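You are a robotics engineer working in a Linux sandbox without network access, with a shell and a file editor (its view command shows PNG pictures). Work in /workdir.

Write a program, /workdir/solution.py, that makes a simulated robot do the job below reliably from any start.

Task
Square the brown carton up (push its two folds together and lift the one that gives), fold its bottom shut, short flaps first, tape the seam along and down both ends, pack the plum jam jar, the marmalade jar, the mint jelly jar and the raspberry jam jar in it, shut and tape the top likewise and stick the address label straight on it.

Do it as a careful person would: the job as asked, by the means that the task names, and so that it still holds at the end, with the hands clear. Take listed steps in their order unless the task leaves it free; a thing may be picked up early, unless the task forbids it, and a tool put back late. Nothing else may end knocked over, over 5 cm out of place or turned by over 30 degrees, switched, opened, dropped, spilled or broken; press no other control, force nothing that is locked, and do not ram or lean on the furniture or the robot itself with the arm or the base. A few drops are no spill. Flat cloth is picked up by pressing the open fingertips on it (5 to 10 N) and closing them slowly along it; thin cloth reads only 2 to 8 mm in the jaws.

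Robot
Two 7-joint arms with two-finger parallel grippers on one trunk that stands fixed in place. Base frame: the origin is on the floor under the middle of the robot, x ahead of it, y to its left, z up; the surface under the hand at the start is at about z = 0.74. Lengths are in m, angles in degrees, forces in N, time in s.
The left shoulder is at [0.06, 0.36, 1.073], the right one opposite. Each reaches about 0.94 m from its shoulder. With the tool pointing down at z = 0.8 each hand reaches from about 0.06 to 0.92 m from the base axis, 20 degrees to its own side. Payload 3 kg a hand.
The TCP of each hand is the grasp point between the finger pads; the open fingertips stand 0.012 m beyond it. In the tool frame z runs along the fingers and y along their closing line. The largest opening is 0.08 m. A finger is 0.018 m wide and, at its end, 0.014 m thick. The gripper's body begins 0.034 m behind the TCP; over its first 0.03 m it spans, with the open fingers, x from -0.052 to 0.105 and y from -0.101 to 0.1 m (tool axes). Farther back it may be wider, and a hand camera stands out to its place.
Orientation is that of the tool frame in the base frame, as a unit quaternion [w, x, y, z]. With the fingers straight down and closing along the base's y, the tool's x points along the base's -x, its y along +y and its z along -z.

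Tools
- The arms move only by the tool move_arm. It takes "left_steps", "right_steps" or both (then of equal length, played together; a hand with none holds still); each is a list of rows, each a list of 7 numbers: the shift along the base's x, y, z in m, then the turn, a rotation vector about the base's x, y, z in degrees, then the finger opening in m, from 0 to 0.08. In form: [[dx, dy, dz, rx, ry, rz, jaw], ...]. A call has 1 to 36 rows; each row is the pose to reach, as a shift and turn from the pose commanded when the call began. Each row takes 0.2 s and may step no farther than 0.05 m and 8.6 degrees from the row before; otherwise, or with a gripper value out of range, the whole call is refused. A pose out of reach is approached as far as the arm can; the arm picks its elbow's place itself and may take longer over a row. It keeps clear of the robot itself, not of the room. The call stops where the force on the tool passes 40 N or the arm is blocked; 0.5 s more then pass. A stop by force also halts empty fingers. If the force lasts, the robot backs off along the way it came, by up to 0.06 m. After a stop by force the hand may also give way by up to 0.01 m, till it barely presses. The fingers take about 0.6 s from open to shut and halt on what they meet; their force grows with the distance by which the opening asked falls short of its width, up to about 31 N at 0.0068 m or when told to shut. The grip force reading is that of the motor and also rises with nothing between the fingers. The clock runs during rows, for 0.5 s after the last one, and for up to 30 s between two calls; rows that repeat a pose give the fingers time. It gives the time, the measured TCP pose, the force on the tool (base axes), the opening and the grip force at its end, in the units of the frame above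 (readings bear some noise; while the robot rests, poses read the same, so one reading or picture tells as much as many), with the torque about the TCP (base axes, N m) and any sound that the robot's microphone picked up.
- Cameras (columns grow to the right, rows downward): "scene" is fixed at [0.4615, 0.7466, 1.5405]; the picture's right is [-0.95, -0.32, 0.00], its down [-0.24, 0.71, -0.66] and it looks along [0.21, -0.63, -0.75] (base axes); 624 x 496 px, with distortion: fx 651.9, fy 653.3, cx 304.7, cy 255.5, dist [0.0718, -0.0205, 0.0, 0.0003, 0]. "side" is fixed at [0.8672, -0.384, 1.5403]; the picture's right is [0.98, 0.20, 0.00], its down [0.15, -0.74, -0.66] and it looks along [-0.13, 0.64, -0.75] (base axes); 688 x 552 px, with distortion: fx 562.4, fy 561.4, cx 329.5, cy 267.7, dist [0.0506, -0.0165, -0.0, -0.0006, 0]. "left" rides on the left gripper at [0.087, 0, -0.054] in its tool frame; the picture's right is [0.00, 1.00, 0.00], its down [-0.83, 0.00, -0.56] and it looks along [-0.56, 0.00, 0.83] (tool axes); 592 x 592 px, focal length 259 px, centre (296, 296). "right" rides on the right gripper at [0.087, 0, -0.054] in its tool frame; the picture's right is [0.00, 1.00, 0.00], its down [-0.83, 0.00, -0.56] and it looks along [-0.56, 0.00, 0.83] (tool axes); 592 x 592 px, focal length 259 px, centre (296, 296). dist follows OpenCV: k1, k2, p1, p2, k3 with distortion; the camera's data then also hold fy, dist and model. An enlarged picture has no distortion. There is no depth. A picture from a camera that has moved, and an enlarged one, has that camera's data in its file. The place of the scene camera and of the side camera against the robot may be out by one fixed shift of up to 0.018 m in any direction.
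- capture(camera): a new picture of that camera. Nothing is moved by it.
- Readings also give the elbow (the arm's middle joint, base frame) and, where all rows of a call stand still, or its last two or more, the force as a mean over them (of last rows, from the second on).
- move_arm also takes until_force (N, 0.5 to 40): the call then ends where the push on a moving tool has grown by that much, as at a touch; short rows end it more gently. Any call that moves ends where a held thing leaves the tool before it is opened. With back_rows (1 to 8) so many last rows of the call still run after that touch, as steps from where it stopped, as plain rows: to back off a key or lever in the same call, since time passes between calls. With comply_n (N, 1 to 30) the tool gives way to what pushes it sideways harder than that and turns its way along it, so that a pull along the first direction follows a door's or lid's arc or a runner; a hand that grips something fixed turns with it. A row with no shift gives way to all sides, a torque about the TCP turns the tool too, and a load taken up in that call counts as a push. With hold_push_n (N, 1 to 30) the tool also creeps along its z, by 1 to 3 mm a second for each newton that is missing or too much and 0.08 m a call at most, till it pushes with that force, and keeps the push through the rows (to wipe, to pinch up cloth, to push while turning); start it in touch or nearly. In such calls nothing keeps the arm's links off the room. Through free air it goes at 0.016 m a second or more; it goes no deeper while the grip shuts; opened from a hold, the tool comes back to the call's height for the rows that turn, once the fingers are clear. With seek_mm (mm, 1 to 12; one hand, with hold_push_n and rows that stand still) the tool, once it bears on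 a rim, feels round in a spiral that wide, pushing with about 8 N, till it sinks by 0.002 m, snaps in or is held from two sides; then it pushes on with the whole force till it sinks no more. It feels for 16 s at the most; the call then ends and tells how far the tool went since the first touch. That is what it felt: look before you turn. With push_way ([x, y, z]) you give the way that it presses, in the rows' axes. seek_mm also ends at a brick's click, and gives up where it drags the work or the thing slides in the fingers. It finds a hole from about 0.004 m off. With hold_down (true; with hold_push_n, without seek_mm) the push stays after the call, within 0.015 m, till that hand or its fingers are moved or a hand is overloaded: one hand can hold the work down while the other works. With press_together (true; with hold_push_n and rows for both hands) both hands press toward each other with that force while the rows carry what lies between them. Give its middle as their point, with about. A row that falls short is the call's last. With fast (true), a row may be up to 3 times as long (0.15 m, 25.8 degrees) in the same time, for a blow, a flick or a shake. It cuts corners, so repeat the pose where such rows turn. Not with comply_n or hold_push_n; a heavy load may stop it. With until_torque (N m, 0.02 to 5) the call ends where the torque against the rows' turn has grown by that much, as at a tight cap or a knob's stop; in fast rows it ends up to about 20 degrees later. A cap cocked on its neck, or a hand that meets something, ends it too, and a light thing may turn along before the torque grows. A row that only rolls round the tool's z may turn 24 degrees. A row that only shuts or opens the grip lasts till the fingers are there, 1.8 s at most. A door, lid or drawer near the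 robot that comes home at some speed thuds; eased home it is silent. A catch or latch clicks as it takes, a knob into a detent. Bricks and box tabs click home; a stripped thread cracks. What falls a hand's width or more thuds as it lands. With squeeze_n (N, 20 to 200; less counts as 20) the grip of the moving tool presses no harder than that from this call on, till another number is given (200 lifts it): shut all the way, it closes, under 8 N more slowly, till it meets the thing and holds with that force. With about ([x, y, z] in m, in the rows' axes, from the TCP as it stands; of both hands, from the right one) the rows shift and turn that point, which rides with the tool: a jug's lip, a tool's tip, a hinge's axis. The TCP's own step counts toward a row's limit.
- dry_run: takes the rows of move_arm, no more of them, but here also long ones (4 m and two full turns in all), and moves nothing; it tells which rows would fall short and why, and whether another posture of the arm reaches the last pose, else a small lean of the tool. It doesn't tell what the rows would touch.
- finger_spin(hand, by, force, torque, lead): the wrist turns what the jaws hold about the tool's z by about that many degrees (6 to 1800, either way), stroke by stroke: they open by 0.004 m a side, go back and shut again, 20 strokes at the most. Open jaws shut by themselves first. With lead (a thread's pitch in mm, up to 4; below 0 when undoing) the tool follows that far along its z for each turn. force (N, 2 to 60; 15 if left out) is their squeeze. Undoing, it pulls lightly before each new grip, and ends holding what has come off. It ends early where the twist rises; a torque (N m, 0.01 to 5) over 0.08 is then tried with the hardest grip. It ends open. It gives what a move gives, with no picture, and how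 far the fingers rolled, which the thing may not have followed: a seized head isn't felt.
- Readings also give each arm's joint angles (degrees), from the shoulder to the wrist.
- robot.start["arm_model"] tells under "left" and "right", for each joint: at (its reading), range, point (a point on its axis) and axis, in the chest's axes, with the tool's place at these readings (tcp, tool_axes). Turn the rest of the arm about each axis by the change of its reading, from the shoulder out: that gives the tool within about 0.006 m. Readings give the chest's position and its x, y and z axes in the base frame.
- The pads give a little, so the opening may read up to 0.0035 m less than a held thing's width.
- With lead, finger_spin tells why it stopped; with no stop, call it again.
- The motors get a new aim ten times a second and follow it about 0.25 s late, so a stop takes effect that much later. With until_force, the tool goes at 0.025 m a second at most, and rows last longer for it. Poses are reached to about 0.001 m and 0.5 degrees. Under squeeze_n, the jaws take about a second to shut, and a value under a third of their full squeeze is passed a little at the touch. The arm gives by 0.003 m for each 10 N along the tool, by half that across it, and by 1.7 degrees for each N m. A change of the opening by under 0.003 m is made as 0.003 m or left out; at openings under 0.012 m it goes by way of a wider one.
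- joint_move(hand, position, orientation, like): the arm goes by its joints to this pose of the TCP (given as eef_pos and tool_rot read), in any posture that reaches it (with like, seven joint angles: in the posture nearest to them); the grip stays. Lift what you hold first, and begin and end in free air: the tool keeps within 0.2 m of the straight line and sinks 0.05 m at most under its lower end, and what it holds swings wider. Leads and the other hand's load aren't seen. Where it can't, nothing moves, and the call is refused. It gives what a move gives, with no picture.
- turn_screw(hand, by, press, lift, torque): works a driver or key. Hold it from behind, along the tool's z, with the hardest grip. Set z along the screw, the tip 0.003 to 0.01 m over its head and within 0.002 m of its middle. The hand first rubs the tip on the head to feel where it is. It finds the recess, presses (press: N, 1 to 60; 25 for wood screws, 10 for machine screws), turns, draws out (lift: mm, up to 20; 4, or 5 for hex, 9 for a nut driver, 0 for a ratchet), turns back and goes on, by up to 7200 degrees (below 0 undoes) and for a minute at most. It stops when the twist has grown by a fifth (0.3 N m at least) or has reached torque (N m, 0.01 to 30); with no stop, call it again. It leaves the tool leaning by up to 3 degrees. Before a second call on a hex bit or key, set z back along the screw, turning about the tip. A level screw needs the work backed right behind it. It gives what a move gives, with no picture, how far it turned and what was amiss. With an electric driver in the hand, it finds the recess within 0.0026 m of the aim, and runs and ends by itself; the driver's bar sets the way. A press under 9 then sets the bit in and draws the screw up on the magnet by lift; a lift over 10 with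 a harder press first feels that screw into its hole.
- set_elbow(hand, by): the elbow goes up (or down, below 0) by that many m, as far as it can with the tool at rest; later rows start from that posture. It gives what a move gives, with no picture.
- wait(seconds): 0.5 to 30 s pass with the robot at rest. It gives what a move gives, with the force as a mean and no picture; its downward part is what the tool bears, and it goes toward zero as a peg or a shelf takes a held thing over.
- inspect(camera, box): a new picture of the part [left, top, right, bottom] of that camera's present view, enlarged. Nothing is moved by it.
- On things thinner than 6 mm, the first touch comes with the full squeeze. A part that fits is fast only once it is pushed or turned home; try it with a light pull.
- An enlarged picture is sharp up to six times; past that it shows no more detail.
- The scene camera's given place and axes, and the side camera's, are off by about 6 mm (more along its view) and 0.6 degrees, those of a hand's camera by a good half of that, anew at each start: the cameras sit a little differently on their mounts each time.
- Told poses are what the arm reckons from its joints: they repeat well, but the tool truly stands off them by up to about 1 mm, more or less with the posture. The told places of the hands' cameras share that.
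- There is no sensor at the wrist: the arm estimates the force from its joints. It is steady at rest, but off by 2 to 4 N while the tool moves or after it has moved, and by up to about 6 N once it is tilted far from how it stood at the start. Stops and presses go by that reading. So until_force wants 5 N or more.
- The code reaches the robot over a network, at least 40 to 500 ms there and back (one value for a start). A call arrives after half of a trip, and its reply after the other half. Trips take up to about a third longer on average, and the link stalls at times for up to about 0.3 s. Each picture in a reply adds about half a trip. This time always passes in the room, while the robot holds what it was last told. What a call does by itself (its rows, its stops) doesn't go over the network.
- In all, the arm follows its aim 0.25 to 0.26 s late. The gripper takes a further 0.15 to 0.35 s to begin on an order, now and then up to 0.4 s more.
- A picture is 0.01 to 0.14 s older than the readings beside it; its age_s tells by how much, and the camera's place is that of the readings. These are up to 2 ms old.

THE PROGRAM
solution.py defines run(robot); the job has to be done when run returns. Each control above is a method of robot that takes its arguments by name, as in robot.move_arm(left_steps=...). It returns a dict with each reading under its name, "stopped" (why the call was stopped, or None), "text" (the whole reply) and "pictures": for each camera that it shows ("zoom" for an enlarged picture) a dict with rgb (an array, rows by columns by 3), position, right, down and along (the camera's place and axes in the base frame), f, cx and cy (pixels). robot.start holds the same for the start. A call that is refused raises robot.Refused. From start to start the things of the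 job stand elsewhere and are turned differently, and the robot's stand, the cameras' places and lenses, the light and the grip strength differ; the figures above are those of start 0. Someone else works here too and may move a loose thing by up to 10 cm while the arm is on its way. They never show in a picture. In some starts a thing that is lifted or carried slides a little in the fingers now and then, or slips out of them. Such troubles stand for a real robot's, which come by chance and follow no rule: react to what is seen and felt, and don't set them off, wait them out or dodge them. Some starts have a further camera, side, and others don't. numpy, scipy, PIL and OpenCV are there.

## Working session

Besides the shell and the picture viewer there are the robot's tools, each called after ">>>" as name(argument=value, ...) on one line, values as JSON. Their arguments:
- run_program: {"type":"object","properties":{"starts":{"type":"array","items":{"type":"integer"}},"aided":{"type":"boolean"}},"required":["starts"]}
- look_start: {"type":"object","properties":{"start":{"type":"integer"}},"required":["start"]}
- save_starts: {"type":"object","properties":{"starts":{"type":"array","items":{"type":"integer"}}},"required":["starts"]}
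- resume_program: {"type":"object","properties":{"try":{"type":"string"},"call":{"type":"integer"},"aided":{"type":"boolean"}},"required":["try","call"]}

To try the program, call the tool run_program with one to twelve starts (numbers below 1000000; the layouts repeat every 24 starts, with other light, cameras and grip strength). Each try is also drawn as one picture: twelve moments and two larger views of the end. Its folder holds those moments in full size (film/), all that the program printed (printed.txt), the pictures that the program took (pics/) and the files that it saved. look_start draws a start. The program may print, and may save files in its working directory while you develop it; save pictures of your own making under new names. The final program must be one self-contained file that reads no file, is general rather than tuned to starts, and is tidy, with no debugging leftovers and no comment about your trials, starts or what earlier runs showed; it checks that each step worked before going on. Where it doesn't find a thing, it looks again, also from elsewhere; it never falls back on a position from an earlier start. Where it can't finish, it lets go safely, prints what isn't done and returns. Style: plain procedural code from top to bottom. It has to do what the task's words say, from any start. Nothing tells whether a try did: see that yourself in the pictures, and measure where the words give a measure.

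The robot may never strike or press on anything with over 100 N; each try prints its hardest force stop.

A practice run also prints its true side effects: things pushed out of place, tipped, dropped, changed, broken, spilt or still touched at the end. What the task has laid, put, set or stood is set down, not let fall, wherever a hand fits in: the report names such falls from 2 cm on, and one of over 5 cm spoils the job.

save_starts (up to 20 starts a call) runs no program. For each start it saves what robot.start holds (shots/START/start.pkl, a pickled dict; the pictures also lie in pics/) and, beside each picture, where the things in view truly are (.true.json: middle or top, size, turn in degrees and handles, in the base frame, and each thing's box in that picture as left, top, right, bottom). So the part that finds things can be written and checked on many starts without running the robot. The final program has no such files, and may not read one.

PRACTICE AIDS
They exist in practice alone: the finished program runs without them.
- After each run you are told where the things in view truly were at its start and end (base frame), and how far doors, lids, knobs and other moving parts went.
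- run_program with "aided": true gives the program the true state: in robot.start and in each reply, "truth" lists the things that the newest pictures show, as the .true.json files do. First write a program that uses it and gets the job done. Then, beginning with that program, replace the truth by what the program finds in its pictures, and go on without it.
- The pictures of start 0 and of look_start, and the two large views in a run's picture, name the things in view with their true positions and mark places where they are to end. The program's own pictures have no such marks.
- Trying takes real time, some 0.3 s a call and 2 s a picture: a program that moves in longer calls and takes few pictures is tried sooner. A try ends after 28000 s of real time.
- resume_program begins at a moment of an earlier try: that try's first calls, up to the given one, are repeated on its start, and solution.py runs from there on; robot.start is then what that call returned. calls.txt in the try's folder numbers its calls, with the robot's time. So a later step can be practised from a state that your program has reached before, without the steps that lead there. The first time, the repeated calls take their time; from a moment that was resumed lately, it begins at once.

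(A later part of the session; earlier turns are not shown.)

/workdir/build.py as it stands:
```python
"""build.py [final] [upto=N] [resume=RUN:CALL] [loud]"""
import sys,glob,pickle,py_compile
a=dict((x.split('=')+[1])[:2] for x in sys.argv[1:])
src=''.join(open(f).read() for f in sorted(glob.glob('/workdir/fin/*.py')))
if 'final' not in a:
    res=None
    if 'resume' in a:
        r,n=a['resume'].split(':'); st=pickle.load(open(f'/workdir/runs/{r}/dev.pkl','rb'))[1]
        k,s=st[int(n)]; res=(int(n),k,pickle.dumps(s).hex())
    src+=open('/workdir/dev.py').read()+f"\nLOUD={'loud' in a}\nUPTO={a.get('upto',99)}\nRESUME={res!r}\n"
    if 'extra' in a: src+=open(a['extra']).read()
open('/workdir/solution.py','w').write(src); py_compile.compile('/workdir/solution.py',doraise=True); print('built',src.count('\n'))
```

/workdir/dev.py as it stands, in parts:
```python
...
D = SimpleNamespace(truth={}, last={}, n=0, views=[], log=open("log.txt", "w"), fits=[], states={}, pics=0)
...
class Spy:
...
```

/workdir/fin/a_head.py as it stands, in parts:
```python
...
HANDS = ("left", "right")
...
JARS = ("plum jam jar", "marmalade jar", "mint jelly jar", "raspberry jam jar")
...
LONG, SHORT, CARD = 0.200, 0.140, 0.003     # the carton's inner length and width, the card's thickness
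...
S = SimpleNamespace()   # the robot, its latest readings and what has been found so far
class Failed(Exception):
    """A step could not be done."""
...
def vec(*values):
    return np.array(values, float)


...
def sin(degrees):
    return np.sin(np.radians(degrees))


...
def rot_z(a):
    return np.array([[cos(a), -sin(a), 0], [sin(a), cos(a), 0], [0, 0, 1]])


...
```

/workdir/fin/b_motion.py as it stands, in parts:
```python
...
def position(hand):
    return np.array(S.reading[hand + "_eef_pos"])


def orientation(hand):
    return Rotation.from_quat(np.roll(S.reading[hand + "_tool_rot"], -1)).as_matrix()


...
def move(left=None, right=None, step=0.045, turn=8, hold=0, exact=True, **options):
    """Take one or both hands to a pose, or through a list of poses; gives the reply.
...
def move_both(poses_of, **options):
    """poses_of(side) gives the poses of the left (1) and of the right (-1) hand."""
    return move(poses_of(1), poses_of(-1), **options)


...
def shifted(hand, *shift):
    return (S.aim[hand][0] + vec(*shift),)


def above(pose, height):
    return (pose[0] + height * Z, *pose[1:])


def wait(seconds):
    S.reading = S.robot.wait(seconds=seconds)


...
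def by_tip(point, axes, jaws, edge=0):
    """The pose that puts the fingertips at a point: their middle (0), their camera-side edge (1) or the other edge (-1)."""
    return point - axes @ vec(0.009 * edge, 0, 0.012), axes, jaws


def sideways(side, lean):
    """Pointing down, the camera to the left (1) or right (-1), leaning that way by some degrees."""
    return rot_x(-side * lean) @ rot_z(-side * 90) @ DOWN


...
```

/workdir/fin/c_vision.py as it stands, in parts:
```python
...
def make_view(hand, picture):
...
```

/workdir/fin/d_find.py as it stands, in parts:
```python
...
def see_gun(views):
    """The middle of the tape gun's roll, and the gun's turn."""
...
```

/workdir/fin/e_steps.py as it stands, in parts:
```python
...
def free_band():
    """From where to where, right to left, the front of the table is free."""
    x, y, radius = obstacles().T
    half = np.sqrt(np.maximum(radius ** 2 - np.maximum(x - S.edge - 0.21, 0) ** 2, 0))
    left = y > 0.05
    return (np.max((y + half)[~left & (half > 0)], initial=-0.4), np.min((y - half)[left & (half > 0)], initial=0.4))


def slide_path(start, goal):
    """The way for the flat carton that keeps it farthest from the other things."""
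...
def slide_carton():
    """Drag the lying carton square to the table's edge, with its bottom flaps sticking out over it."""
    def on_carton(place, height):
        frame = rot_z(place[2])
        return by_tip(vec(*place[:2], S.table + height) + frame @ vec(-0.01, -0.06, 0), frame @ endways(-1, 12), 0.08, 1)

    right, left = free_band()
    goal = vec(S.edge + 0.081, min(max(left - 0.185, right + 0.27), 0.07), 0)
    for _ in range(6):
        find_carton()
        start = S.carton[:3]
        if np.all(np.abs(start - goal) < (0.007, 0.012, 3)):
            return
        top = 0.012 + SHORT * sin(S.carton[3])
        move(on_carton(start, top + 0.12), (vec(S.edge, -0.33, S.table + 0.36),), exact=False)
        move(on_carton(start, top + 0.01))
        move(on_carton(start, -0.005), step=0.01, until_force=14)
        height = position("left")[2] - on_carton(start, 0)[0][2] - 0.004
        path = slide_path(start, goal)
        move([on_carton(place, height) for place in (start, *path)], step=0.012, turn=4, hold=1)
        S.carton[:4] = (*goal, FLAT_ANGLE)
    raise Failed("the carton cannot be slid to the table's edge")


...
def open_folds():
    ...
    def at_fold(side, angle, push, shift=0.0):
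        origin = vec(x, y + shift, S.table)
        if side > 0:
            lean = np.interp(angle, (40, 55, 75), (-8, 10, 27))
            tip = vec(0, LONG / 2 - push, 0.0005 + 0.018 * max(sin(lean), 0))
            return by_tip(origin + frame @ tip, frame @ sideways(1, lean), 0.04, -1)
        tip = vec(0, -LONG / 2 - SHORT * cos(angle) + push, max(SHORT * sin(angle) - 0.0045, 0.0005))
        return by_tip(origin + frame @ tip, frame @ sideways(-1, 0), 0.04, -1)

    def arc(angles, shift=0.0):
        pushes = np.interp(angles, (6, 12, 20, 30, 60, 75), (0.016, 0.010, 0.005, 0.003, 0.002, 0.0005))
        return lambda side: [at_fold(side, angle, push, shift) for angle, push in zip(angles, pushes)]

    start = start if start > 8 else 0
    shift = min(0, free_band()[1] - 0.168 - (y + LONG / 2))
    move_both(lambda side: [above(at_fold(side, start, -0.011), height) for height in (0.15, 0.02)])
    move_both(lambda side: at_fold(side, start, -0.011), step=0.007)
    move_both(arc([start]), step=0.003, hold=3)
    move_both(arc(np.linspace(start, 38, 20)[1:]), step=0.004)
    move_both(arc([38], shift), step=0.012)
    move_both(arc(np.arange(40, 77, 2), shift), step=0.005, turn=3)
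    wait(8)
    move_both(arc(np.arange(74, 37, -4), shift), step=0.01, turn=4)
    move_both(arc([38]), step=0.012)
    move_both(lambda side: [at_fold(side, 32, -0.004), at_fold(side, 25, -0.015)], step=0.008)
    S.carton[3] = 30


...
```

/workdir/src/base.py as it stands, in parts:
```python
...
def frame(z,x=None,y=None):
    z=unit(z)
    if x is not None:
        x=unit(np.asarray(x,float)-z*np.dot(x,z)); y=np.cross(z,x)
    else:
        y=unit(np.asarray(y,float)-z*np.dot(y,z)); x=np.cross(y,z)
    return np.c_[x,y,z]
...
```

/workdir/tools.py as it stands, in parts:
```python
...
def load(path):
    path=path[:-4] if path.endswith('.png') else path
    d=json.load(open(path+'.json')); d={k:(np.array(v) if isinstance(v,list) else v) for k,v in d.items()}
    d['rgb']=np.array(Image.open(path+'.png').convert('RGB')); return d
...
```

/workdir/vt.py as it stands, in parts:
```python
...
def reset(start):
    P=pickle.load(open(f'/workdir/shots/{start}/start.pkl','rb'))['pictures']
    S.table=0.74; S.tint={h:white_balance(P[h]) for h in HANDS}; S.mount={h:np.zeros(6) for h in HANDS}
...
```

```bash
cd /workdir; cut -c1-230 runs/051_start17/log.txt; wc -l fin/*
```

```text
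[0 0s] ===== finding the things
[1 0s] overviews:491 l[0.407 0.367 1.1  ] F[ 0  0 -1] w0.0799 r[ 0.65 -0.2   1.1 ] F[1 1 0] w0.0799
[2 2s] overviews:492 l[0.58 0.24 1.1 ] F[ 0 -2 -1] w0.0799 r[ 0.58 -0.24  1.1 ] F[0 1 0] w0.0799
[4 4s] JAR mint jelly jar [0.702 0.319] ([0.7, 0.32, 0.773], 0)
[4 4s] JAR raspberry jam jar [0.701 0.404] ([0.7, 0.405, 0.773], 0)
[4 4s] JAR plum jam jar [0.616 0.319] ([0.615, 0.32, 0.773], 0)
[4 4s] JAR marmalade jar [0.616 0.404] ([0.615, 0.405, 0.773], 0)
[4 4s] LABEL [ 0.81   0.369 -0.043] ([0.808, 0.37, 0.815], 0.0, 0)
[4 4s] GUN [ 0.772 -0.267 10.647] [30.5 14.4] 10.0
[5 4s] side_views:590 l[0.58 0.24 1.1 ] F[ 0 -1 -1] w0.0799 r[ 0.58 -0.24  1.1 ] F[ 0  1 -1] w0.0799
[6 7s] side_views:591 l[0.676 0.246 1.1  ] F[ 0  0 -1] w0.0799 r[ 0.676 -0.134  1.1  ] F[ 0  2 -1] w0.0799
[8 10s] FIT lying [0.739 0.118] [-0.  3.  1.  1.  0.  2.] 0.94 T[0.74  0.12  0.742] y-90.0 t0 in[0.698, 0.12, 0.813] bbf=0 bw=178 fbf=0 lbf=0 ltf=0 lw=2 rbf=-0 rw=2
[9 10s] slide_carton:696 l[0.736 0.058 0.894] F[0 0 0] w0.0799 r[ 0.535 -0.329  1.101] F[-1  1  0] w0.0799
[10 13s] slide_carton:697 l[0.736 0.057 0.785] F[ 0 -1  1] w0.0799
[11 14s] slide_carton:698 l[0.736 0.057 0.766] F[-1 -1  0] w0.0799 stopped in row 4 (left hand): the force on the tool changed by as much as was asked; the commanded pose now lies on the row's line, as far along as the tool got
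[12 16s]    moved brown carton [0.74, 0.12, 0.742] -90.0 -> [0.631, 0.075, 0.742] -93.0 0
[12 16s] slide_carton:701 l[0.616 0.011 0.766] F[3 1 8] w0.0799
[13 20s] side_views:590 l[0.613 0.201 1.099] F[ 0  0 -1] w0.0799 r[ 0.536 -0.33   1.1  ] F[0 3 0] w0.0799
[14 22s] side_views:591 l[0.617 0.201 1.099] F[0 0 0] w0.0799 r[ 0.617 -0.18   1.1  ] F[-2 -1  0] w0.0799
[16 26s] FIT lying [0.63  0.072] [-3.  4.  2.  0.  1.  5.] 0.84 T[0.63  0.075 0.742] y-93.0 t0 in[0.588, 0.077, 0.813] bbf=0 bw=178 lbf=0 ltf=0 lw=2 rbf=-0 rtf=-0 rw=2
[17 26s] slide_carton:696 l[0.623 0.013 0.894] F[ 0  0 -2] w0.0799 r[ 0.536 -0.33   1.1  ] F[-3  2 -1] w0.0799
[18 29s] slide_carton:697 l[0.623 0.013 0.784] F[-2  0  0] w0.0799
[19 30s] slide_carton:698 l[0.622 0.012 0.766] F[0 0 2] w0.0799 stopped in row 4 (left hand): the force on the tool changed by as much as was asked; the commanded pose now lies on the row's line, as far along as the tool got
[20 32s] slide_carton:701 l[0.616 0.011 0.766] F[4 1 8] w0.0799
[21 35s] side_views:590 l[0.614 0.201 1.099] F[ 0 -1  0] w0.0799 r[ 0.536 -0.33   1.1  ] F[ 0  0 -1] w0.0799
[22 38s] side_views:591 l[0.617 0.2   1.1  ] F[0 0 1] w0.0799 q[ 16   2  -5 113  20  63 -88]
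[23 41s] side_views:591 l[0.617 0.2   1.1  ] F[0 0 1] w0.0799 r[ 0.617 -0.18   1.1  ] F[-1  0  0] w0.0799
[25 43s] FIT lying [0.623 0.071] [-2.  2.  3.  1.  1.  2.] 0.77 T[0.625 0.074 0.742] y-92.0 t0 in[0.583, 0.075, 0.813] btf=0 bw=178 lbf=0 ltf=0 lw=2 rbf=-0 rtf=-0 rw=2
[26 43s] feel_table:710 r[ 0.604 -0.189  0.773] F[0 0 1] w0.0400
[27 46s] feel_table:711 r[ 0.603 -0.189  0.752] F[-2  0  0] w0.0400 stopped in row 7 (right hand): the force on the tool changed by as much as was asked; the commanded pose now lies on the row's line, as far along as the tool got
[28 48s] side_views:590 l[0.617 0.2   1.1  ] F[ 0 -1  1] w0.0799 r[ 0.603 -0.2    1.101] F[-2  1 -1] w0.0400
[29 50s] side_views:591 l[0.624 0.201 1.1  ] F[-1  0  0] w0.0799 r[ 0.623 -0.179  1.101] F[-1  1  0] w0.0799
[31 51s] FIT lying [0.623 0.071] [-2.  2.  3.  2.  0.  0.] 0.79 T[0.625 0.074 0.742] y-92.0 t0 in[0.583, 0.075, 0.813] btf=0 bw=178 lbf=0 ltf=0 lw=2 rbf=-0 rtf=-0 rw=2
[32 51s] calibrate:632 l[0.693 0.171 1.01 ] F[0 1 1] w0.0799 r[ 0.693 -0.169  1.01 ] F[-2  0  1] w0.0799
[35 55s] calibrate:632 l[0.623 0.171 0.99 ] F[ 1 -1  0] w0.0799 r[ 0.624 -0.169  0.99 ] F[-2  0 -2] w0.0799
[38 58s] calibrate:632 l[0.623 0.171 1.04 ] F[ 1  0 -1] w0.0799 r[ 0.623 -0.169  1.04 ] F[ 0  0 -1] w0.0799
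[40 62s] CAL {'left': array([-0.   , -0.002,  0.004, -0.054,  0.304, -0.081]), 'right': array([-0.002,  0.001,  0.001, -0.383,  0.031,  0.196])} 0.7399 0.5360000000000001
[40 62s] ===== squaring the carton up
[41 62s] side_views:590 l[0.624 0.2   1.1  ] F[0 0 0] w0.0799 r[ 0.622 -0.2    1.1  ] F[-2  0  2] w0.0799
[42 63s] side_views:591 l[0.625 0.204 1.099] F[ 0 -1  1] w0.0799 r[ 0.624 -0.176  1.1  ] F[-2  2 -1] w0.0799
[44 67s] FIT lying [0.624 0.073] [-2.  4.  6. -1.  4.  1.] 0.94 T[0.625 0.074 0.742] y-92.0 t0 in[0.583, 0.075, 0.813] bbf=0 btf=0 bw=178 fbf=0 ftf=0 lbf=0 ltf=0 lw=2 rbf=-0 rtf=-0 rw=2
[45 67s] slide_carton:696 l[0.619 0.014 0.895] F[1 0 0] w0.0799 r[ 0.535 -0.33   1.101] F[ 0  2 -1] w0.0799
[46 70s] slide_carton:697 l[0.619 0.012 0.785] F[0 0 0] w0.0799
[47 71s] slide_carton:698 l[0.619 0.013 0.766] F[0 1 0] w0.0799 stopped in row 4 (left hand): the force on the tool changed by as much as was asked; the commanded pose now lies on the row's line, as far along as the tool got
[48 73s] slide_carton:701 l[0.615 0.011 0.766] F[ 0  4 10] w0.0797
[49 77s] side_views:590 l[0.613 0.201 1.099] F[ 1 -1 -1] w0.0799 r[ 0.536 -0.33   1.1  ] F[-1  2  0] w0.0799
[50 79s] side_views:591 l[0.617 0.2   1.1  ] F[0 0 0] w0.0799 q[ 16   2  -4 113  20  63 -88]
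[51 83s] side_views:591 l[0.617 0.2   1.1  ] F[ 0 -1  0] w0.0799 r[ 0.617 -0.18   1.1  ] F[-2  1 -1] w0.0799
[53 84s] FIT lying [0.621 0.071] [-2.  4.  8. -2.  5.  0.] 0.93 T[0.622 0.072 0.742] y-92.0 t0 in[0.58, 0.073, 0.813] btf=0 bw=178 lbf=0 ltf=0 lw=2 rbf=-0 rtf=-0 rw=2
[54 84s] open_folds:737 l[0.625 0.188 0.773] F[ 0 -1  0] w0.0400 r[ 0.612 -0.189  0.773] F[ 1 -1  2] w0.0400
[55 87s] open_folds:738 l[0.626 0.189 0.754] F[1 0 0] w0.0400 r[ 0.612 -0.189  0.753] F[-1  1  1] w0.0400
[56 88s] open_folds:739 l[0.627 0.177 0.754] F[ 0 32  8] w0.0401 r[ 0.613 -0.177  0.752] F[ -4 -31   4] w0.0401
[57 91s]    moved brown carton [0.622, 0.07, 0.742] -92.0 -> [0.623, 0.08, 0.766] -92.0 14
[57 91s] open_folds:740 l[0.626 0.186 0.754] F[ 0 21  3] w0.0400 r[ 0.615 -0.159  0.833] F[ -1 -24   5] w0.0400
[58 99s] open_folds:740 l[0.627 0.186 0.754] F[ 0 22  3] w0.0400 r[ 0.615 -0.158  0.835] F[ -1 -26   6] w0.0400
[59 100s]    moved brown carton [0.623, 0.081, 0.767] -92.0 -> [0.623, 0.037, 0.767] -92.0 15
[59 100s] open_folds:741 l[0.627 0.142 0.754] F[ 0 27  6] w0.0400 r[ 0.614 -0.201  0.835] F[ -2 -22   6] w0.0400
[60 101s] open_folds:742 l[0.628 0.149 0.753] F[0 4 0] w0.0400 r[ 0.616 -0.191  0.856] F[-3 -2  2] w0.0400 stops so far: 1, the hardest at 43 N stopped in row 7 (right hand): the force on the tool passed its limit at 43 N (the rea
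[61 103s]    moved brown carton [0.624, 0.044, 0.772] -92.0 -> [0.629, 0.046, 0.742] -93.0 0
[61 103s] let_go:1262 l[0.628 0.198 1.099] F[ 0  0 -1] w0.0400 r[ 0.617 -0.2    1.101] F[-1  0  1] w0.0400 heard: thud stops so far: 1, the hardest at 43 N
[61 106s] END
   87 fin/a_head.py
  155 fin/b_motion.py
  239 fin/c_vision.py
  163 fin/d_find.py
  602 fin/e_steps.py
   54 fin/f_run.py
 1300 total
```

```bash
cd /workdir; for r in 009 010 011 012; do echo == $r; cut -c1-200 runs/${r}_start17/printed.txt | head -24; done; awk '/^def run/,0' runs/010_start17/solution.py | head -20
```

```text
== 009
 t=13.2 |l [0.622 0.166 0.752] e[ 1. -0. -1.] F[-0.3, -0.3, 1.3] w0.040 |r [ 0.621 -0.208  0.753] e[ 0.  1. -0.] F[0.0, 1.3, 1.3] w0.040
  STOP stopped in row 9 (right hand): the force on the tool changed by as much as was asked; the commanded pose now l
 t=15.7 |l [0.622 0.169 0.753] e[ 1.  3. -0.] F[-1.1, -0.2, 0.2] w0.040 |r [ 0.621 -0.188  0.753] e[0. 0. 0.] F[-0.8, 0.7, 0.9] w0.040
      C[0.623, 0.06, 0.742] y-90.0 t0 bbf=0 btf=0 bw=178 fbf=0 ftf=0 lbf=0 ltf=0 lw=2 rbf=-0 
 t=17.5 |l [0.622 0.171 0.753] e[ 1.  5. -0.] F[-0.9, 3.9, 0.7] w0.040 |r [ 0.622 -0.186  0.753] e[ 1. -3. -0.] F[-1.3, -4.7, 0.6] w0.040
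 t=18.9 |l [0.622 0.171 0.753] e[ 1.  5. -0.] F[-1.1, 4.4, 0.9] w0.040 |r [ 0.621 -0.186  0.76 ] e[ 0. -2. -0.] F[-0.6, -5.0, -1.4] w0.040
      C[0.623, 0.062, 0.744] y-90.0 t1 bbf=0 btf=0 bw=178 fbf=0 ftf=0 lbf=0 ltf=0 lw=2 rbf=-0 
 t=21.0 |l [0.622 0.172 0.753] e[ 1.  6. -0.] F[-1.1, 5.6, 1.1] w0.040 |r [ 0.622 -0.184  0.777] e[ 1. -3.  0.] F[-0.1, -5.9, -1.3] w0.040
      C[0.623, 0.063, 0.749] y-90.0 t4 bbf=0 btf=0 bw=178 fbf=0 ftf=0 lbf=0 ltf=0 lw=2 rbf=-0 
 t=23.4 |l [0.622 0.174 0.753] e[ 1.  8. -0.] F[-1.3, 9.3, 1.8] w0.040 |r [ 0.622 -0.18   0.8  ] e[ 1. -5.  0.] F[-1.1, -9.6, -0.7] w0.040
      C[0.624, 0.065, 0.755] y-90.0 t8 bbf=0 btf=0 bw=178 fbf=0 ftf=0 lbf=0 ltf=0 lw=2 rbf=-0 
 t=25.7 |l [0.623 0.176 0.752] e[ 2. 10. -1.] F[-1.2, 14.6, 2.1] w0.040 |r [ 0.622 -0.173  0.822] e[ 1. -8.  2.] F[-1.1, -16.1, 3.0] w0.040
      C[0.624, 0.069, 0.762] y-90.0 t12 bbf=0 btf=0 bw=178 fbf=0 ftf=0 lbf=0 ltf=0 lw=2 rbf=-0 
 t=28.0 |l [0.623 0.18  0.752] e[ 2. 14. -1.] F[-0.9, 21.7, 3.2] w0.040 |r [ 0.624 -0.163  0.842] e[  3. -11.   3.] F[-1.6, -23.6, 5.2] w0.040
      C[0.624, 0.074, 0.77] y-90.0 t16 bbf=0 btf=0 bw=178 fbf=0 ftf=0 lbf=0 ltf=0 lw=2 rbf=-0 
 t=30.3 |l [0.624 0.184 0.753] e[ 3. 18. -0.] F[-0.7, 30.9, 2.4] w0.040 |r [ 0.625 -0.152  0.861] e[  4. -17.   4.] F[-1.6, -36.3, 12.6] w0.040
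      C[0.625, 0.08, 0.775] y-90.0 t20 bbf=0 btf=0 bw=178 fbf=0 ftf=0 lbf=0 ltf=0 lw=2 rbf=-0 
== 010
 t=14.0 |l [0.5  0.3  0.95] e[ 0.  0. -0.] F[0.3, -0.4, -0.3] w0.070 |r [ 0.502 -0.185  0.781] e[ 0.  0. -0.] F[-0.8, -0.4, 0.3] w0.080
 t=18.2 |l [0.5  0.3  0.95] e[ 0.  0. -0.] F[0.7, 0.3, 0.8] w0.070 |r [0.502 0.001 0.781] e[-1.  1. -0.] F[-1.4, 0.6, 0.9] w0.080
 t=25.1 |l [0.503 0.148 0.78 ] e[ 1.  1. -1.] F[-0.8, 0.8, 0.1] w0.080 |r [ 0.5   -0.248  0.95 ] e[0. 2. 0.] F[0.8, 0.7, -0.8] w0.080
== 011
0 0 0.008 C[0.623, 0.052, 0.742] t0 left=2.0 back=178.0 F[ -1.5 -14.7   2.3]
0 0 0.016 C[0.623, 0.052, 0.742] t0 left=2.0 back=178.0 F[ -2.1 -29.9   2.7]
0 0 up 0.004 C[0.624, 0.052, 0.742] t0 left=3.1 back=176.9 F[ -2.6 -29.5  -1. ]
0 0 up 0.012 C[0.624, 0.051, 0.742] t0 left=6.9 back=173.1 F[ -0.8 -29.6  -0.9]
== 012
12 C[0.624, 0.051, 0.742] t0 left=12.3 back=167.7 F[ -0.8 -19.3   2.2] [-1.1 18.7  3.5] [ 0.6222 -0.194   0.7768]
20 C[0.624, 0.051, 0.742] t0 left=20.7 back=159.3 F[ 0.1 -9.4  1.1] [-0.4 10.1  2.1] [ 0.6225 -0.1893  0.7957]
30 C[0.623, 0.05, 0.742] t0 left=31.8 back=148.2 F[ 0.6 -6.3 -0.4] [-0.8  5.2  1.2] [ 0.6219 -0.1786  0.8179]
40 C[0.623, 0.05, 0.742] t0 left=42.1 right=42.1 back=137.9 F[-0.8 -6.1  3.4] [-1.   5.4  1.3] [ 0.6216 -0.1644  0.8381]
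50 C[0.624, 0.049, 0.742] t0 left=51.7 right=51.7 back=128.3 F[-0.1 -8.2  0.2] [-1.9  6.8  3.5] [ 0.6221 -0.148   0.8546]
40 C[0.623, 0.048, 0.742] t0 left=44.3 right=44.3 back=135.7 F[-0.4 -2.4 -0.6] [0.  3.6 3.2] [ 0.6211 -0.1629  0.838 ]
30 C[0.623, 0.048, 0.742] t0 left=34.2 back=145.8 F[-0.1 -4.1  2.6] [-0.1  3.1  3.2] [ 0.6217 -0.1774  0.8183]
20 C[0.624, 0.049, 0.742] t0 left=24.0 back=156.0 F[ 1.1 -5.   2.3] [-0.3  3.5  3.7] [ 0.6219 -0.1881  0.7962]
50 C[0.624, 0.049, 0.744] t1 left=50.8 back=129.2 F[-1.6 -8.1  1.8] [-1.1  8.1  4.4] [ 0.6218 -0.1479  0.8547]
      C[0.624, 0.049, 0.744] y-90.0 t1 bbf=0 bw=129 fbf=0 lbf=0 ltf=0 lw=51 rbf=-0 rtf=-0 rw=51 
def run(robot):
    init(robot)
    x=0.621; yl=0.151; yh=yl-0.2
    mv('left',A(0.5,0.3,0.95))
    for y in (-0.185,0.0,0.148):
        p,R=view_pose(A(0.505,y,0.746),A(0.40,y,0.765))
        h='right' if y<0.1 else 'left'
        if h=='left': mv('right',A(0.5,-0.25,0.95),DOWN)
        R=Ry(-25)@Rz(180)@DOWN if 0 else Ry(-35)@DOWN
        p=A(0.40,y,0.765)-R@A(0.087,0,-0.054)
        go(**{h:[(A(0.42,y,0.9),R,0.08),(p+A(0,0,0.01),)]}); brief()
        zoom(h,A(0.505,y,0.746),0.03 if y else 0.07)
        mv(h,A(0.42,y,0.9))
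```

```bash
cd /workdir; cat > /tmp/x1.py <<'E'

def run(robot):
    S.robot=Spy(robot); S.reading=robot.wait(seconds=0.5); S.table=0.74; S.edge=0.538
    S.aim = {hand: (position(hand), orientation(hand), 0.04) for hand in HANDS}
    x,y,turn=0.622,0.0715,-2; frame=rot_z(turn); origin=vec(x,y,0.74)
    def P(side,lean,push,up=0,h=0.0005):
        tip=vec(0,(0.1-push) if side>0 else (-0.24+push),h+0.018*max(sin(lean),0)+(up if side<0 else 0))
        return by_tip(origin+frame@tip,frame@sideways(side,lean),0.04,-1)
    move_both(lambda s:above(P(s,0,-0.011),0.05))
    for bl,br,h in ((0,0,.0005),(-8,0,.0005),(-4,0,.0005),(-8,10,.0005),(-8,-10,.0005),(4,0,.0005),(0,10,.0005),(0,-10,.0005),(0,0,.002),(0,0,-.001)):
        out=f"{bl} {br} {h}:"
        for push in (0.006,0.010,0.014,0.017):
            f=lambda p,up=0:(lambda s:P(s,bl if s>0 else br,p,up,h))
            try:
                move_both(f(-0.008),step=0.006); move_both(f(push),step=0.003,hold=2); F=S.reading['left_force'][1]
                move_both(f(push,0.014),step=0.002,hold=3)
                T=D.truth; w=T['brown carton left wall']['now']; out+=f" {F:.0f}N th{w:.0f} z{(T['brown carton']['centre'][2]-0.742)*1000:.0f} |"
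                move_both(f(0.002,0),step=0.003)
            except Failed as e: out+=' stop |'; w=0
            if w>5: break
        print(out,D.truth['brown carton']['centre'],D.truth['brown carton']['yaw'])
E
python3 build.py extra=/tmp/x1.py
```

```text
built 1396
```

>>> resume_program(try="runs/051_start17", call=53, aided=true)

```text
start 17: the program ran to its end; ended at 361 s after 142 calls; force stops 0; side effects: jp carton is still touched; jp carton right is still touched; jp carton left is still touched; picture: runs/052_start17/film.png
truly, at the start (base frame, m): brown carton middle [0.74, 0.12, 0.742], turned -90.0 degrees; plum jam jar middle [0.615, 0.32, 0.773], turned -100.0 degrees; brown carton inside top [0.698, 0.12, 0.813], turned -90.0 degrees; marmalade jar middle [0.615, 0.405, 0.773], turned -88.0 degrees; mint jelly jar middle [0.7, 0.32, 0.773], turned -76.0 degrees; raspberry jam jar middle [0.7, 0.405, 0.773], turned -64.0 degrees; address label middle [0.808, 0.37, 0.815], turned -90.0 degrees; brown carton back bottom flap middle [0.656, -0.02, 0.751], turned to 0.0 degrees (shut 90.0, open 0.0); brown carton right bottom flap middle [0.66, -0.05, 0.744], turned to -0.0 degrees (shut 90.0, open 0.0); brown carton back wall middle [0.74, -0.02, 0.751], turned to 178.0 degrees (shut 90.0, open 0.0); brown carton front bottom flap middle [0.656, 0.12, 0.742], turned to 0.0 degrees (shut 90.0, open 0.0); brown carton back top flap middle [0.824, -0.02, 0.751], turned to 0.0 degrees (shut 90.0, open 0.0); brown carton left bottom flap middle [0.66, 0.15, 0.748], turned to 0.0 degrees (shut 90.0, open 0.0); brown carton left wall middle [0.74, 0.15, 0.748], turned to 2.0 degrees (shut 90.0, open 0.0); brown carton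 front top flap middle [0.824, 0.12, 0.742], turned to 0.0 degrees (shut 90.0, open 0.0); brown carton left top flap middle [0.82, 0.15, 0.748], turned to 0.0 degrees (shut 90.0, open 0.0)
truly, at the end (base frame, m): brown carton middle [0.614, 0.072, 0.742], turned -92.0 degrees; plum jam jar middle [0.615, 0.321, 0.773], turned -100.0 degrees; brown carton inside top [0.572, 0.073, 0.814], turned -92.0 degrees; marmalade jar middle [0.615, 0.405, 0.773], turned -88.0 degrees; mint jelly jar middle [0.7, 0.32, 0.773], turned -76.0 degrees; raspberry jam jar middle [0.7, 0.405, 0.773], turned -64.0 degrees; address label middle [0.808, 0.37, 0.815], turned -90.0 degrees; brown carton left wall middle [0.615, 0.102, 0.748], turned to 2.0 degrees (shut 90.0, open 0.0); brown carton right wall middle [0.608, -0.098, 0.744], turned to 2.0 degrees (shut 90.0, open 0.0); brown carton right top flap middle [0.688, -0.101, 0.744], turned to 0.0 degrees (shut 90.0, open 0.0); brown carton left top flap middle [0.695, 0.099, 0.748], turned to 0.0 degrees (shut 90.0, open 0.0); brown carton back wall middle [0.61, -0.068, 0.751], turned to 178.0 degrees (shut 90.0, open 0.0); brown carton left bottom flap middle [0.535, 0.104, 0.748], turned to 0.0 degrees (shut 90.0, open 0.0); brown carton right bottom flap middle [0.529, -0.096, 0.744], turned to -0.0 degrees (shut 90.0, open 0.0); brown carton back top flap middle [0.693, -0.071, 0.751], turned to 0.0 degrees (shut 90.0, open 0.0); brown carton front top flap middle [0.698, 0.069, 0.742], turned to 0.2 degrees (shut 90.0, open 0.0)
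truly, parts that move: brown carton back bottom flap turns from 90 (shut) to 0 (open) degrees: 0 at the start, 0 to 0 on the way, 0 at the end; brown carton right bottom flap turns from 90 (shut) to 0 (open) degrees: -0 at the start, -0 to -0 on the way, -0 at the end; brown carton back wall turns from 90 (shut) to 0 (open) degrees: 178 at the start, 172.4 to 178 on the way, 178 at the end; brown carton front bottom flap turns from 90 (shut) to 0 (open) degrees: 0 at the start, 0 to 0 on the way, 0 at the end; brown carton back top flap turns from 90 (shut) to 0 (open) degrees: 0 at the start, 0 to 0 on the way, 0 at the end; brown carton left bottom flap turns from 90 (shut) to 0 (open) degrees: 0 at the start, 0 to 0 on the way, 0 at the end; brown carton left wall turns from 90 (shut) to 0 (open) degrees: 2 at the start, 2 to 7.6 on the way, 2 at the end; brown carton front top flap turns from 90 (shut) to 0 (open) degrees: 0 at the start, 0 to 0.2 on the way, 0.2 at the end
0 0 0.0005: 10N th2 z4 | 18N th2 z3 | 27N th8 z0 | [0.621, 0.071, 0.742] -92.0
-8 0 0.0005: 11N th2 z4 | 20N th2 z3 | 27N th2 z3 | 32N th2 z3 | [0.621, 0.071, 0.742] -92.0
-4 0 0.0005: 11N th2 z3 | 19N th2 z4 | 26N th8 z0 | [0.621, 0.071, 0.742] -92.0
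-8 10 0.0005: 11N th2 z4 | 19N th2 z4 | 26N th2 z4 | 32N th2 z4 | [0.619, 0.071, 0.742] -92.0
-8 -10 0.0005: 13N th2 z4 | 23N th2 z3 | 28N th2 z3 | 34N th2 z3 | [0.619, 0.072, 0.742] -92.0
4 0 0.0005: 11N th2 z3 | 18N th2 z4 | 26N th8 z0 | [0.619, 0.072, 0.742] -92.0
0 10 0.0005: 10N th2 z4 | 19N th2 z4 | 25N th2 z4 | 32N th2 z4 | [0.618, 0.071, 0.742] -92.0
0 -10 0.0005: 13N th2 z3 | 22N th2 z3 | 28N th7 z0 | [0.617, 0.073, 0.742] -92.0
0 0 0.002: 10N th2 z4 | 19N th2 z4 | 28N th7 z0 | [0.617, 0.071, 0.742] -92.0
0 0 -0.001: 12N th2 z3 | 19N th2 z3 | 29N th2 z3 | 34N th7 z0 | [0.614, 0.072, 0.742] -92.0
```

```bash
cd /workdir
cat > /tmp/t4.py <<'E'
exec(open('/workdir/vt.py').read())
import glob
exec(open('/workdir/fin/e_steps.py').read())
CLEAR_ROWS=900
LAY={}
for k in range(18):
    reset(k); P=pickle.load(open(f'/workdir/shots/{k}/start.pkl','rb'))['pictures']; T={}
    for f in glob.glob(f'/workdir/shots/{k}/pics/*.true.json'):
        d=json.load(open(f))
        for t in (d if isinstance(d,list) else d['things']): T[t['name']]=t
    g=None
    for c in('right','side','scene'):
        if c in P and g is None:
            S.tint[c]=S.tint.get(c,np.zeros(3)); S.mount[c]=np.zeros(6); g=see_gun([make_view(c,P[c])])
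    S.edge=0.538; S.places={n:vec(*T[n]['centre'][:2]) for n in JARS}; t=T['address label']; S.places['label']=vec(*t['centre'][:2],t['yaw']+90)
    S.places['tape gun']=g if g is not None else vec(0.8,-0.5,0)
    c=T['brown carton']; LAY[k]=(dict(S.places),vec(*c['centre'][:2],c['yaw']+90))
    near=min([p[1]-np.sqrt(0.026**2-max(abs(p[0]-0.62)-0.025,0)**2) for n,p in S.places.items() if 'jar' in n and abs(p[0]-0.62)<0.051])
    print(k,LAY[k][1],'gun',g,'band',np.round(free_band(),3),'cam limit',round(near,3),'fold range',round(free_band()[0]+0.34,3),round(near-0.128,3))
pickle.dump(LAY,open('/workdir/layouts.pkl','wb'))
E
python3 /tmp/t4.py
```

```text
0 [0.713 0.109 5.   ] gun [ 0.8326 -0.3047 -9.8081] band [-0.28   0.264] cam limit 0.292 fold range 0.06 0.164
1 [  0.721   0.101 -16.   ] gun [ 0.7672 -0.2357 14.1807] band [-0.186  0.279] cam limit 0.28 fold range 0.154 0.152
2 [ 0.705  0.109 15.   ] gun [ 0.8232 -0.3487 -1.5072] band [-0.351  0.252] cam limit 0.283 fold range -0.011 0.155
3 [ 0.682  0.103 16.   ] gun [ 0.7638 -0.2358 -4.831 ] band [-0.185  0.286] cam limit 0.286 fold range 0.155 0.158
4 [ 0.665  0.106 17.   ] gun [ 0.8657 -0.3143 10.1188] band [-0.343  0.253] cam limit 0.295 fold range -0.003 0.167
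5 [ 0.757  0.146 -2.   ] gun [ 0.9397 -0.2781  2.5773] band [-0.295  0.254] cam limit 0.254 fold range 0.045 0.126
6 [ 0.689  0.123 27.   ] gun [ 0.7888 -0.2329  3.0612] band [-0.199  0.287] cam limit 0.289 fold range 0.141 0.161
7 [0.725 0.113 0.   ] gun [ 0.8433 -0.3139 27.328 ] band [-0.375  0.283] cam limit 0.294 fold range -0.035 0.166
8 [ 0.73   0.097 -7.   ] gun [ 0.8251 -0.277  25.7048] band [-0.322  0.275] cam limit 0.305 fold range 0.018 0.177
9 [  0.722   0.077 -25.   ] gun [ 0.7965 -0.2092  1.5407] band [-0.188  0.252] cam limit 0.252 fold range 0.152 0.124
10 [ 0.659  0.077 34.   ] gun [  0.8093  -0.3328 -12.2757] band [-0.3    0.281] cam limit 0.286 fold range 0.04 0.158
11 [  0.691   0.068 -13.   ] gun [ 0.895  -0.294  13.4093] band [-0.336  0.273] cam limit 0.284 fold range 0.004 0.156
12 [0.692 0.126 7.   ] gun [ 0.8675 -0.2472  1.7952] band [-0.258  0.26 ] cam limit 0.308 fold range 0.082 0.18
13 [ 0.699  0.12  -3.   ] gun [  0.8511  -0.2966 -11.1317] band [-0.267  0.257] cam limit 0.257 fold range 0.073 0.129
14 [ 0.677  0.066 21.   ] gun [  0.8178  -0.3075 -16.3272] band [-0.261  0.252] cam limit 0.252 fold range 0.079 0.124
15 [ 0.655  0.083 22.   ] gun [ 0.8089 -0.205  10.1897] band [-0.223  0.275] cam limit 0.275 fold range 0.117 0.147
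16 [0.75  0.111 1.   ] gun [ 0.7803 -0.2953 -0.4584] band [-0.253  0.278] cam limit 0.278 fold range 0.087 0.15
17 [0.74 0.12 0.  ] gun [ 0.7746 -0.2616 12.0181] band [-0.216  0.294] cam limit 0.294 fold range 0.124 0.166
```

```bash
cd /workdir; cat > /tmp/x1.py <<'E'

def run(robot):
    S.robot=Spy(robot); S.reading=robot.wait(seconds=0.5); S.table=0.74; S.edge=0.538
    S.aim = {hand: (position(hand), orientation(hand), 0.04) for hand in HANDS}
    x,y,turn=0.622,0.0715,-2; frame=rot_z(turn); origin=vec(x,y,0.74)
    def P(side,lean,push,up=0,h=0.0005):
        tip=vec(0,(0.1-push) if side>0 else (-0.24+push),h+0.018*max(sin(lean),0)+(up if side<0 else 0))
        return by_tip(origin+frame@tip,frame@sideways(side,lean),0.04,-1)
    move_both(lambda s:above(P(s,0,-0.011),0.05))
    for bl,br,hl,hr in ((0,0,.001,.001),(0,0,.001,.0075),(0,-10,.001,.001),(0,-10,.001,.005),(-5,-10,.001,.001),(-8,0,.001,.0075),(-5,0,.001,.0075),(5,-10,.001,.001),(5,0,.001,.0075)):
        out=f"{bl} {br} {hl} {hr}:"
        for push in (0.008,0.010,0.012,0.014,0.017):
            f=lambda p,up=0:(lambda s:P(s,bl if s>0 else br,p,up,hl if s>0 else hr))
            try:
                move_both(f(-0.004),step=0.008); move_both(f(push),step=0.004,hold=2); F=S.reading['left_force'][1]
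                move_both(f(push,0.014),step=0.002,hold=2)
                T=D.truth; w=T['brown carton left wall']['now']; out+=f" {F:.0f}N th{w:.0f} |"
                move_both(f(0.002,0),step=0.004)
            except Failed as e: out+=' stop |'; w=0
            if w>5: break
        print(out)
    move_both(lambda s:[P(s,0,-0.011),above(P(s,0,-0.011),0.08)])
    for off in (0.125,0.11,0.09):
        move((vec(0.615,0.32-off,0.79),sideways(1,0),0.04)); r=move((vec(0.615,0.32-off,0.745),),step=0.003,until_force=5); print(off,position('left'),bool(r['stopped']),D.truth['plum jam jar']['centre'])
        move(shifted('left',0,0,0.04))
E
python3 build.py extra=/tmp/x1.py
```

```text
built 1400
```

>>> resume_program(try="runs/051_start17", call=53, aided=true)

```text
start 17: the program ran to its end; ended at 270 s after 112 calls; force stops 0; side effects: none; picture: runs/053_start17/film.png
truly, at the start (base frame, m): brown carton middle [0.74, 0.12, 0.742], turned -90.0 degrees; plum jam jar middle [0.615, 0.32, 0.773], turned -100.0 degrees; brown carton inside top [0.698, 0.12, 0.813], turned -90.0 degrees; marmalade jar middle [0.615, 0.405, 0.773], turned -88.0 degrees; mint jelly jar middle [0.7, 0.32, 0.773], turned -76.0 degrees; raspberry jam jar middle [0.7, 0.405, 0.773], turned -64.0 degrees; address label middle [0.808, 0.37, 0.815], turned -90.0 degrees; brown carton back bottom flap middle [0.656, -0.02, 0.751], turned to 0.0 degrees (shut 90.0, open 0.0); brown carton right bottom flap middle [0.66, -0.05, 0.744], turned to -0.0 degrees (shut 90.0, open 0.0); brown carton back wall middle [0.74, -0.02, 0.751], turned to 178.0 degrees (shut 90.0, open 0.0); brown carton front bottom flap middle [0.656, 0.12, 0.742], turned to 0.0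 degrees (shut 90.0, open 0.0); brown carton back top flap middle [0.824, -0.02, 0.751], turned to 0.0 degrees (shut 90.0, open 0.0); brown carton left bottom flap middle [0.66, 0.15, 0.748], turned to 0.0 degrees (shut 90.0, open 0.0); brown carton left wall middle [0.74, 0.15, 0.748], turned to 2.0 degrees (shut 90.0, open 0.0); brown carton front top flap middle [0.824, 0.12, 0.742], turned to 0.0 degrees (shut 90.0, open 0.0); brown carton left top flap middle [0.82, 0.15, 0.748], turned to 0.0 degrees (shut 90.0, open 0.0)
truly, at the end (base frame, m): brown carton middle [0.62, 0.072, 0.742], turned -92.0 degrees; plum jam jar middle [0.615, 0.321, 0.773], turned -99.0 degrees; brown carton inside top [0.578, 0.073, 0.813], turned -92.0 degrees; marmalade jar middle [0.615, 0.405, 0.773], turned -88.0 degrees; mint jelly jar middle [0.7, 0.32, 0.773], turned -76.0 degrees; raspberry jam jar middle [0.7, 0.405, 0.773], turned -64.0 degrees; address label middle [0.808, 0.37, 0.815], turned -90.0 degrees; brown carton right wall middle [0.615, -0.098, 0.744], turned to 2.0 degrees (shut 90.0, open 0.0); brown carton left wall middle [0.621, 0.102, 0.748], turned to 2.0 degrees (shut 90.0, open 0.0); brown carton back wall middle [0.616, -0.068, 0.751], turned to 178.0 degrees (shut 90.0, open 0.0); brown carton right top flap middle [0.695, -0.101, 0.744], turned to -0.0 degrees (shut 90.0, open 0.0); brown carton right bottom flap middle [0.535, -0.095, 0.744], turned to -0.0 degrees (shut 90.0, open 0.0); brown carton left bottom flap middle [0.542, 0.105, 0.748], turned to 0.0 degrees (shut 90.0, open 0.0); brown carton left top flap middle [0.701, 0.099, 0.748], turned to 0.0 degrees (shut 90.0, open 0.0); brown carton back top flap middle [0.7, -0.071, 0.751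], turned to 0.0 degrees (shut 90.0, open 0.0); brown carton back bottom flap middle [0.532, -0.065, 0.751], turned to 0.0 degrees (shut 90.0, open 0.0)
truly, parts that move: brown carton back bottom flap turns from 90 (shut) to 0 (open) degrees: 0 at the start, 0 to 0 on the way, 0 at the end; brown carton right bottom flap turns from 90 (shut) to 0 (open) degrees: -0 at the start, -0 to -0 on the way, -0 at the end; brown carton back wall turns from 90 (shut) to 0 (open) degrees: 178 at the start, 172.3 to 178 on the way, 178 at the end; brown carton front bottom flap turns from 90 (shut) to 0 (open) degrees: 0 at the start, 0 to 0 on the way, 0 at the end; brown carton back top flap turns from 90 (shut) to 0 (open) degrees: 0 at the start, 0 to 0 on the way, 0 at the end; brown carton left bottom flap turns from 90 (shut) to 0 (open) degrees: 0 at the start, 0 to 0 on the way, 0 at the end; brown carton left wall turns from 90 (shut) to 0 (open) degrees: 2 at the start, 2 to 7.7 on the way, 2 at the end; brown carton front top flap turns from 90 (shut) to 0 (open) degrees: 0 at the start, 0 to 0.1 on the way, 0.1 at the end
0 0 0.001 0.001: 14N th2 | 18N th2 | 22N th8 |
0 0 0.001 0.0075: 15N th8 |
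0 -10 0.001 0.001: 16N th2 | 20N th2 | 25N th2 | 29N th2 | 32N th8 |
0 -10 0.001 0.005: 15N th2 | 19N th2 | 23N th8 |
-5 -10 0.001 0.001: 16N th2 | 19N th2 | 23N th2 | 28N th2 | 34N th2 |
-8 0 0.001 0.0075: 15N th2 | 20N th7 |
-5 0 0.001 0.0075: 14N th2 | 17N th7 |
5 -10 0.001 0.001: 16N th2 | 20N th2 | 23N th7 |
5 0 0.001 0.0075: 15N th7 |
0.125 [0.615 0.195 0.753] True [0.615, 0.321, 0.773]
0.11 [0.616 0.21  0.758] True [0.615, 0.321, 0.773]
0.09 [0.615 0.23  0.757] True [0.615, 0.321, 0.773]
```

```bash
cd /workdir
cat > rep.py <<'E'
def rep(f,*pairs):
    p='/workdir/'+f; s=open(p).read()
    for a,b in zip(pairs[::2],pairs[1::2]):
        assert s.count(a)==1,(s.count(a),a); s=s.replace(a,b)
    open(p,'w').write(s)
def between(f,a,b,new):
    p='/workdir/'+f; s=open(p).read(); i=s.index(a); j=s.index(b,i+1) if b else len(s); open(p,'w').write(s[:i]+new+s[j:])
E
python3 - <<'E'
from rep import *
rep('fin/e_steps.py','x - S.edge - 0.21','x - S.edge - 0.2',
'goal = vec(S.edge + 0.081, min(max(left - 0.185, right + 0.27), 0.07), 0)','goal = vec(S.edge + 0.068, min(max(left - 0.24, right + 0.275), left - 0.17, 0.07), 0)',
'(0.007, 0.012, 3)','(0.009, 0.01, 4)',
'path = slide_path(start, goal)','path = slide_path(start, goal + np.clip(goal - start, -0.005, 0.005) * (1, 1, 0))',
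'(40, 55, 75), (-8, 10, 27)','(40, 55, 75), (-6, 10, 27)',
'LONG / 2 - push, 0.0005 + 0.018','LONG / 2 - push, 0.001 + 0.018',
'max(SHORT * sin(angle) - 0.0045, 0.0005))','SHORT * sin(angle) + 0.004)',
'start = start if start > 8 else 0','start = start if start > 8 else 2',
'''    move_both(arc(np.linspace(start, 38, 20)[1:]), step=0.004)
''','''    move_both(arc(np.linspace(start, 32, 18)[1:]), step=0.004, hold=2)
    if abs(S.reading["left_force"][1]) > 13:    # still stiff: the flat carton has tipped up as a whole
        move_both(arc(np.linspace(32, start, 10)), step=0.008)
        move_both(lambda side: at_fold(side, start, -0.011), step=0.007)
        raise Failed("the folds did not give")
''',
'(0.016, 0.010, 0.005, 0.003, 0.002, 0.0005)','(0.015, 0.010, 0.005, 0.003, 0.002, 0.0005)',
'move_both(arc([38], shift), step=0.012)','move_both(arc([32], shift), step=0.012)',
'np.arange(40, 77, 2)','np.arange(34, 77, 2)')
E
python3 build.py
```

```text
built 1379
```

>>> run_program(starts=[17], aided=true)

```text
start 17: the program ran to its end; ended at 140 s after 62 calls; force stops 0; side effects: jp carton right bottom is still touched; picture: runs/054_start17/film.png
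truly, at the start (base frame, m): brown carton middle [0.74, 0.12, 0.742], turned -90.0 degrees; plum jam jar middle [0.615, 0.32, 0.773], turned -100.0 degrees; brown carton inside top [0.698, 0.12, 0.813], turned -90.0 degrees; marmalade jar middle [0.615, 0.405, 0.773], turned -88.0 degrees; mint jelly jar middle [0.7, 0.32, 0.773], turned -76.0 degrees; raspberry jam jar middle [0.7, 0.405, 0.773], turned -64.0 degrees; address label middle [0.808, 0.37, 0.815], turned -90.0 degrees; brown carton back bottom flap middle [0.656, -0.02, 0.751], turned to 0.0 degrees (shut 90.0, open 0.0); brown carton right bottom flap middle [0.66, -0.05, 0.744], turned to -0.0 degrees (shut 90.0, open 0.0); brown carton back wall middle [0.74, -0.02, 0.751], turned to 178.0 degrees (shut 90.0, open 0.0); brown carton front bottom flap middle [0.656, 0.12, 0.742], turned to 0.0 degrees (shut 90.0, open 0.0); brown carton back top flap middle [0.824, -0.02, 0.751], turned to 0.0 degrees (shut 90.0, open 0.0); brown carton left bottom flap middle [0.66, 0.15, 0.748], turned to 0.0 degrees (shut 90.0, open 0.0); brown carton left wall middle [0.74, 0.15, 0.748], turned to 2.0 degrees (shut 90.0, open 0.0); brown carton front top flap middle [0.824, 0.12, 0.742], turned to 0.0 degrees (shut 90.0, open 0.0); brown carton left top flap middle [0.82, 0.15, 0.748], turned to 0.0 degrees (shut 90.0, open 0.0)
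truly, at the end (base frame, m): brown carton middle [0.647, 0.154, 0.828], turned -145.0 degrees; plum jam jar middle [0.615, 0.32, 0.773], turned -100.0 degrees; brown carton inside top [0.661, 0.138, 0.908], turned -145.0 degrees; marmalade jar middle [0.615, 0.405, 0.773], turned -88.0 degrees; mint jelly jar middle [0.7, 0.32, 0.773], turned -76.0 degrees; raspberry jam jar middle [0.7, 0.405, 0.773], turned -64.0 degrees; address label middle [0.808, 0.37, 0.815], turned -90.0 degrees; brown carton right bottom flap middle [0.56, 0.099, 0.937], turned to 1.3 degrees (shut 90.0, open 0.0); brown carton right wall middle [0.59, 0.051, 0.881], turned to 86.0 degrees (shut 90.0, open 0.0); brown carton back bottom flap middle [0.667, 0.116, 0.988], turned to 0.0 degrees (shut 90.0, open 0.0); brown carton front bottom flap middle [0.614, 0.203, 0.888], turned to 0.7 degrees (shut 90.0, open 0.0); brown carton back wall middle [0.7, 0.067, 0.929], turned to 94.0 degrees (shut 90.0, open 0.0); brown carton right top flap middle [0.622, 0.005, 0.823], turned to -0.0 degrees (shut 90.0, open 0.0); brown carton left bottom flap middle [0.725, 0.216, 0.933], turned to 0.0 degrees (shut 90.0, open 0.0); brown carton back top flap middle [0.733, 0.018, 0.869], turned to 0.0 degrees (shut 90.0, open 0.0); brown carton front top flap middle [0.68, 0.105, 0.768], turned to 0.8 degrees (shut 90.0, open 0.0)
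truly, parts that move: brown carton back bottom flap turns from 90 (shut) to 0 (open) degrees: 0 at the start, 0 to 0 on the way, 0 at the end; brown carton right bottom flap turns from 90 (shut) to 0 (open) degrees: -0 at the start, -0.1 to 1.7 on the way, 1.3 at the end; brown carton back wall turns from 90 (shut) to 0 (open) degrees: 178 at the start, 46.1 to 178 on the way, 94 at the end; brown carton front bottom flap turns from 90 (shut) to 0 (open) degrees: 0 at the start, 0 to 0.7 on the way, 0.7 at the end; brown carton back top flap turns from 90 (shut) to 0 (open) degrees: 0 at the start, 0 to 0 on the way, 0 at the end; brown carton left bottom flap turns from 90 (shut) to 0 (open) degrees: 0 at the start, 0 to 0 on the way, 0 at the end; brown carton left wall turns from 90 (shut) to 0 (open) degrees: 2 at the start, 2 to 133.9 on the way, 133.8 at the end; brown carton front top flap turns from 90 (shut) to 0 (open) degrees: 0 at the start, 0 to 0.8 on the way, 0.8 at the end
[61] stand_bottom_up:793 right hand out of reach: row 16 (row 16: the arm would meet the other arm; short by 0.007 m and 4.0 degrees)
Stopped while squaring the carton up: the right hand cannot reach its pose. Not done: squaring the carton up, folding the bottom shut, taping the bottom, turning the carton over, packing the jars, folding the top shut, taping the top, sticking the label on
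[62] let_go:1266 right hand out of reach: row 1 (row 1: the arm would meet the other arm; short by 0.034 m and 0.0 degrees)
[62 140s] END
```

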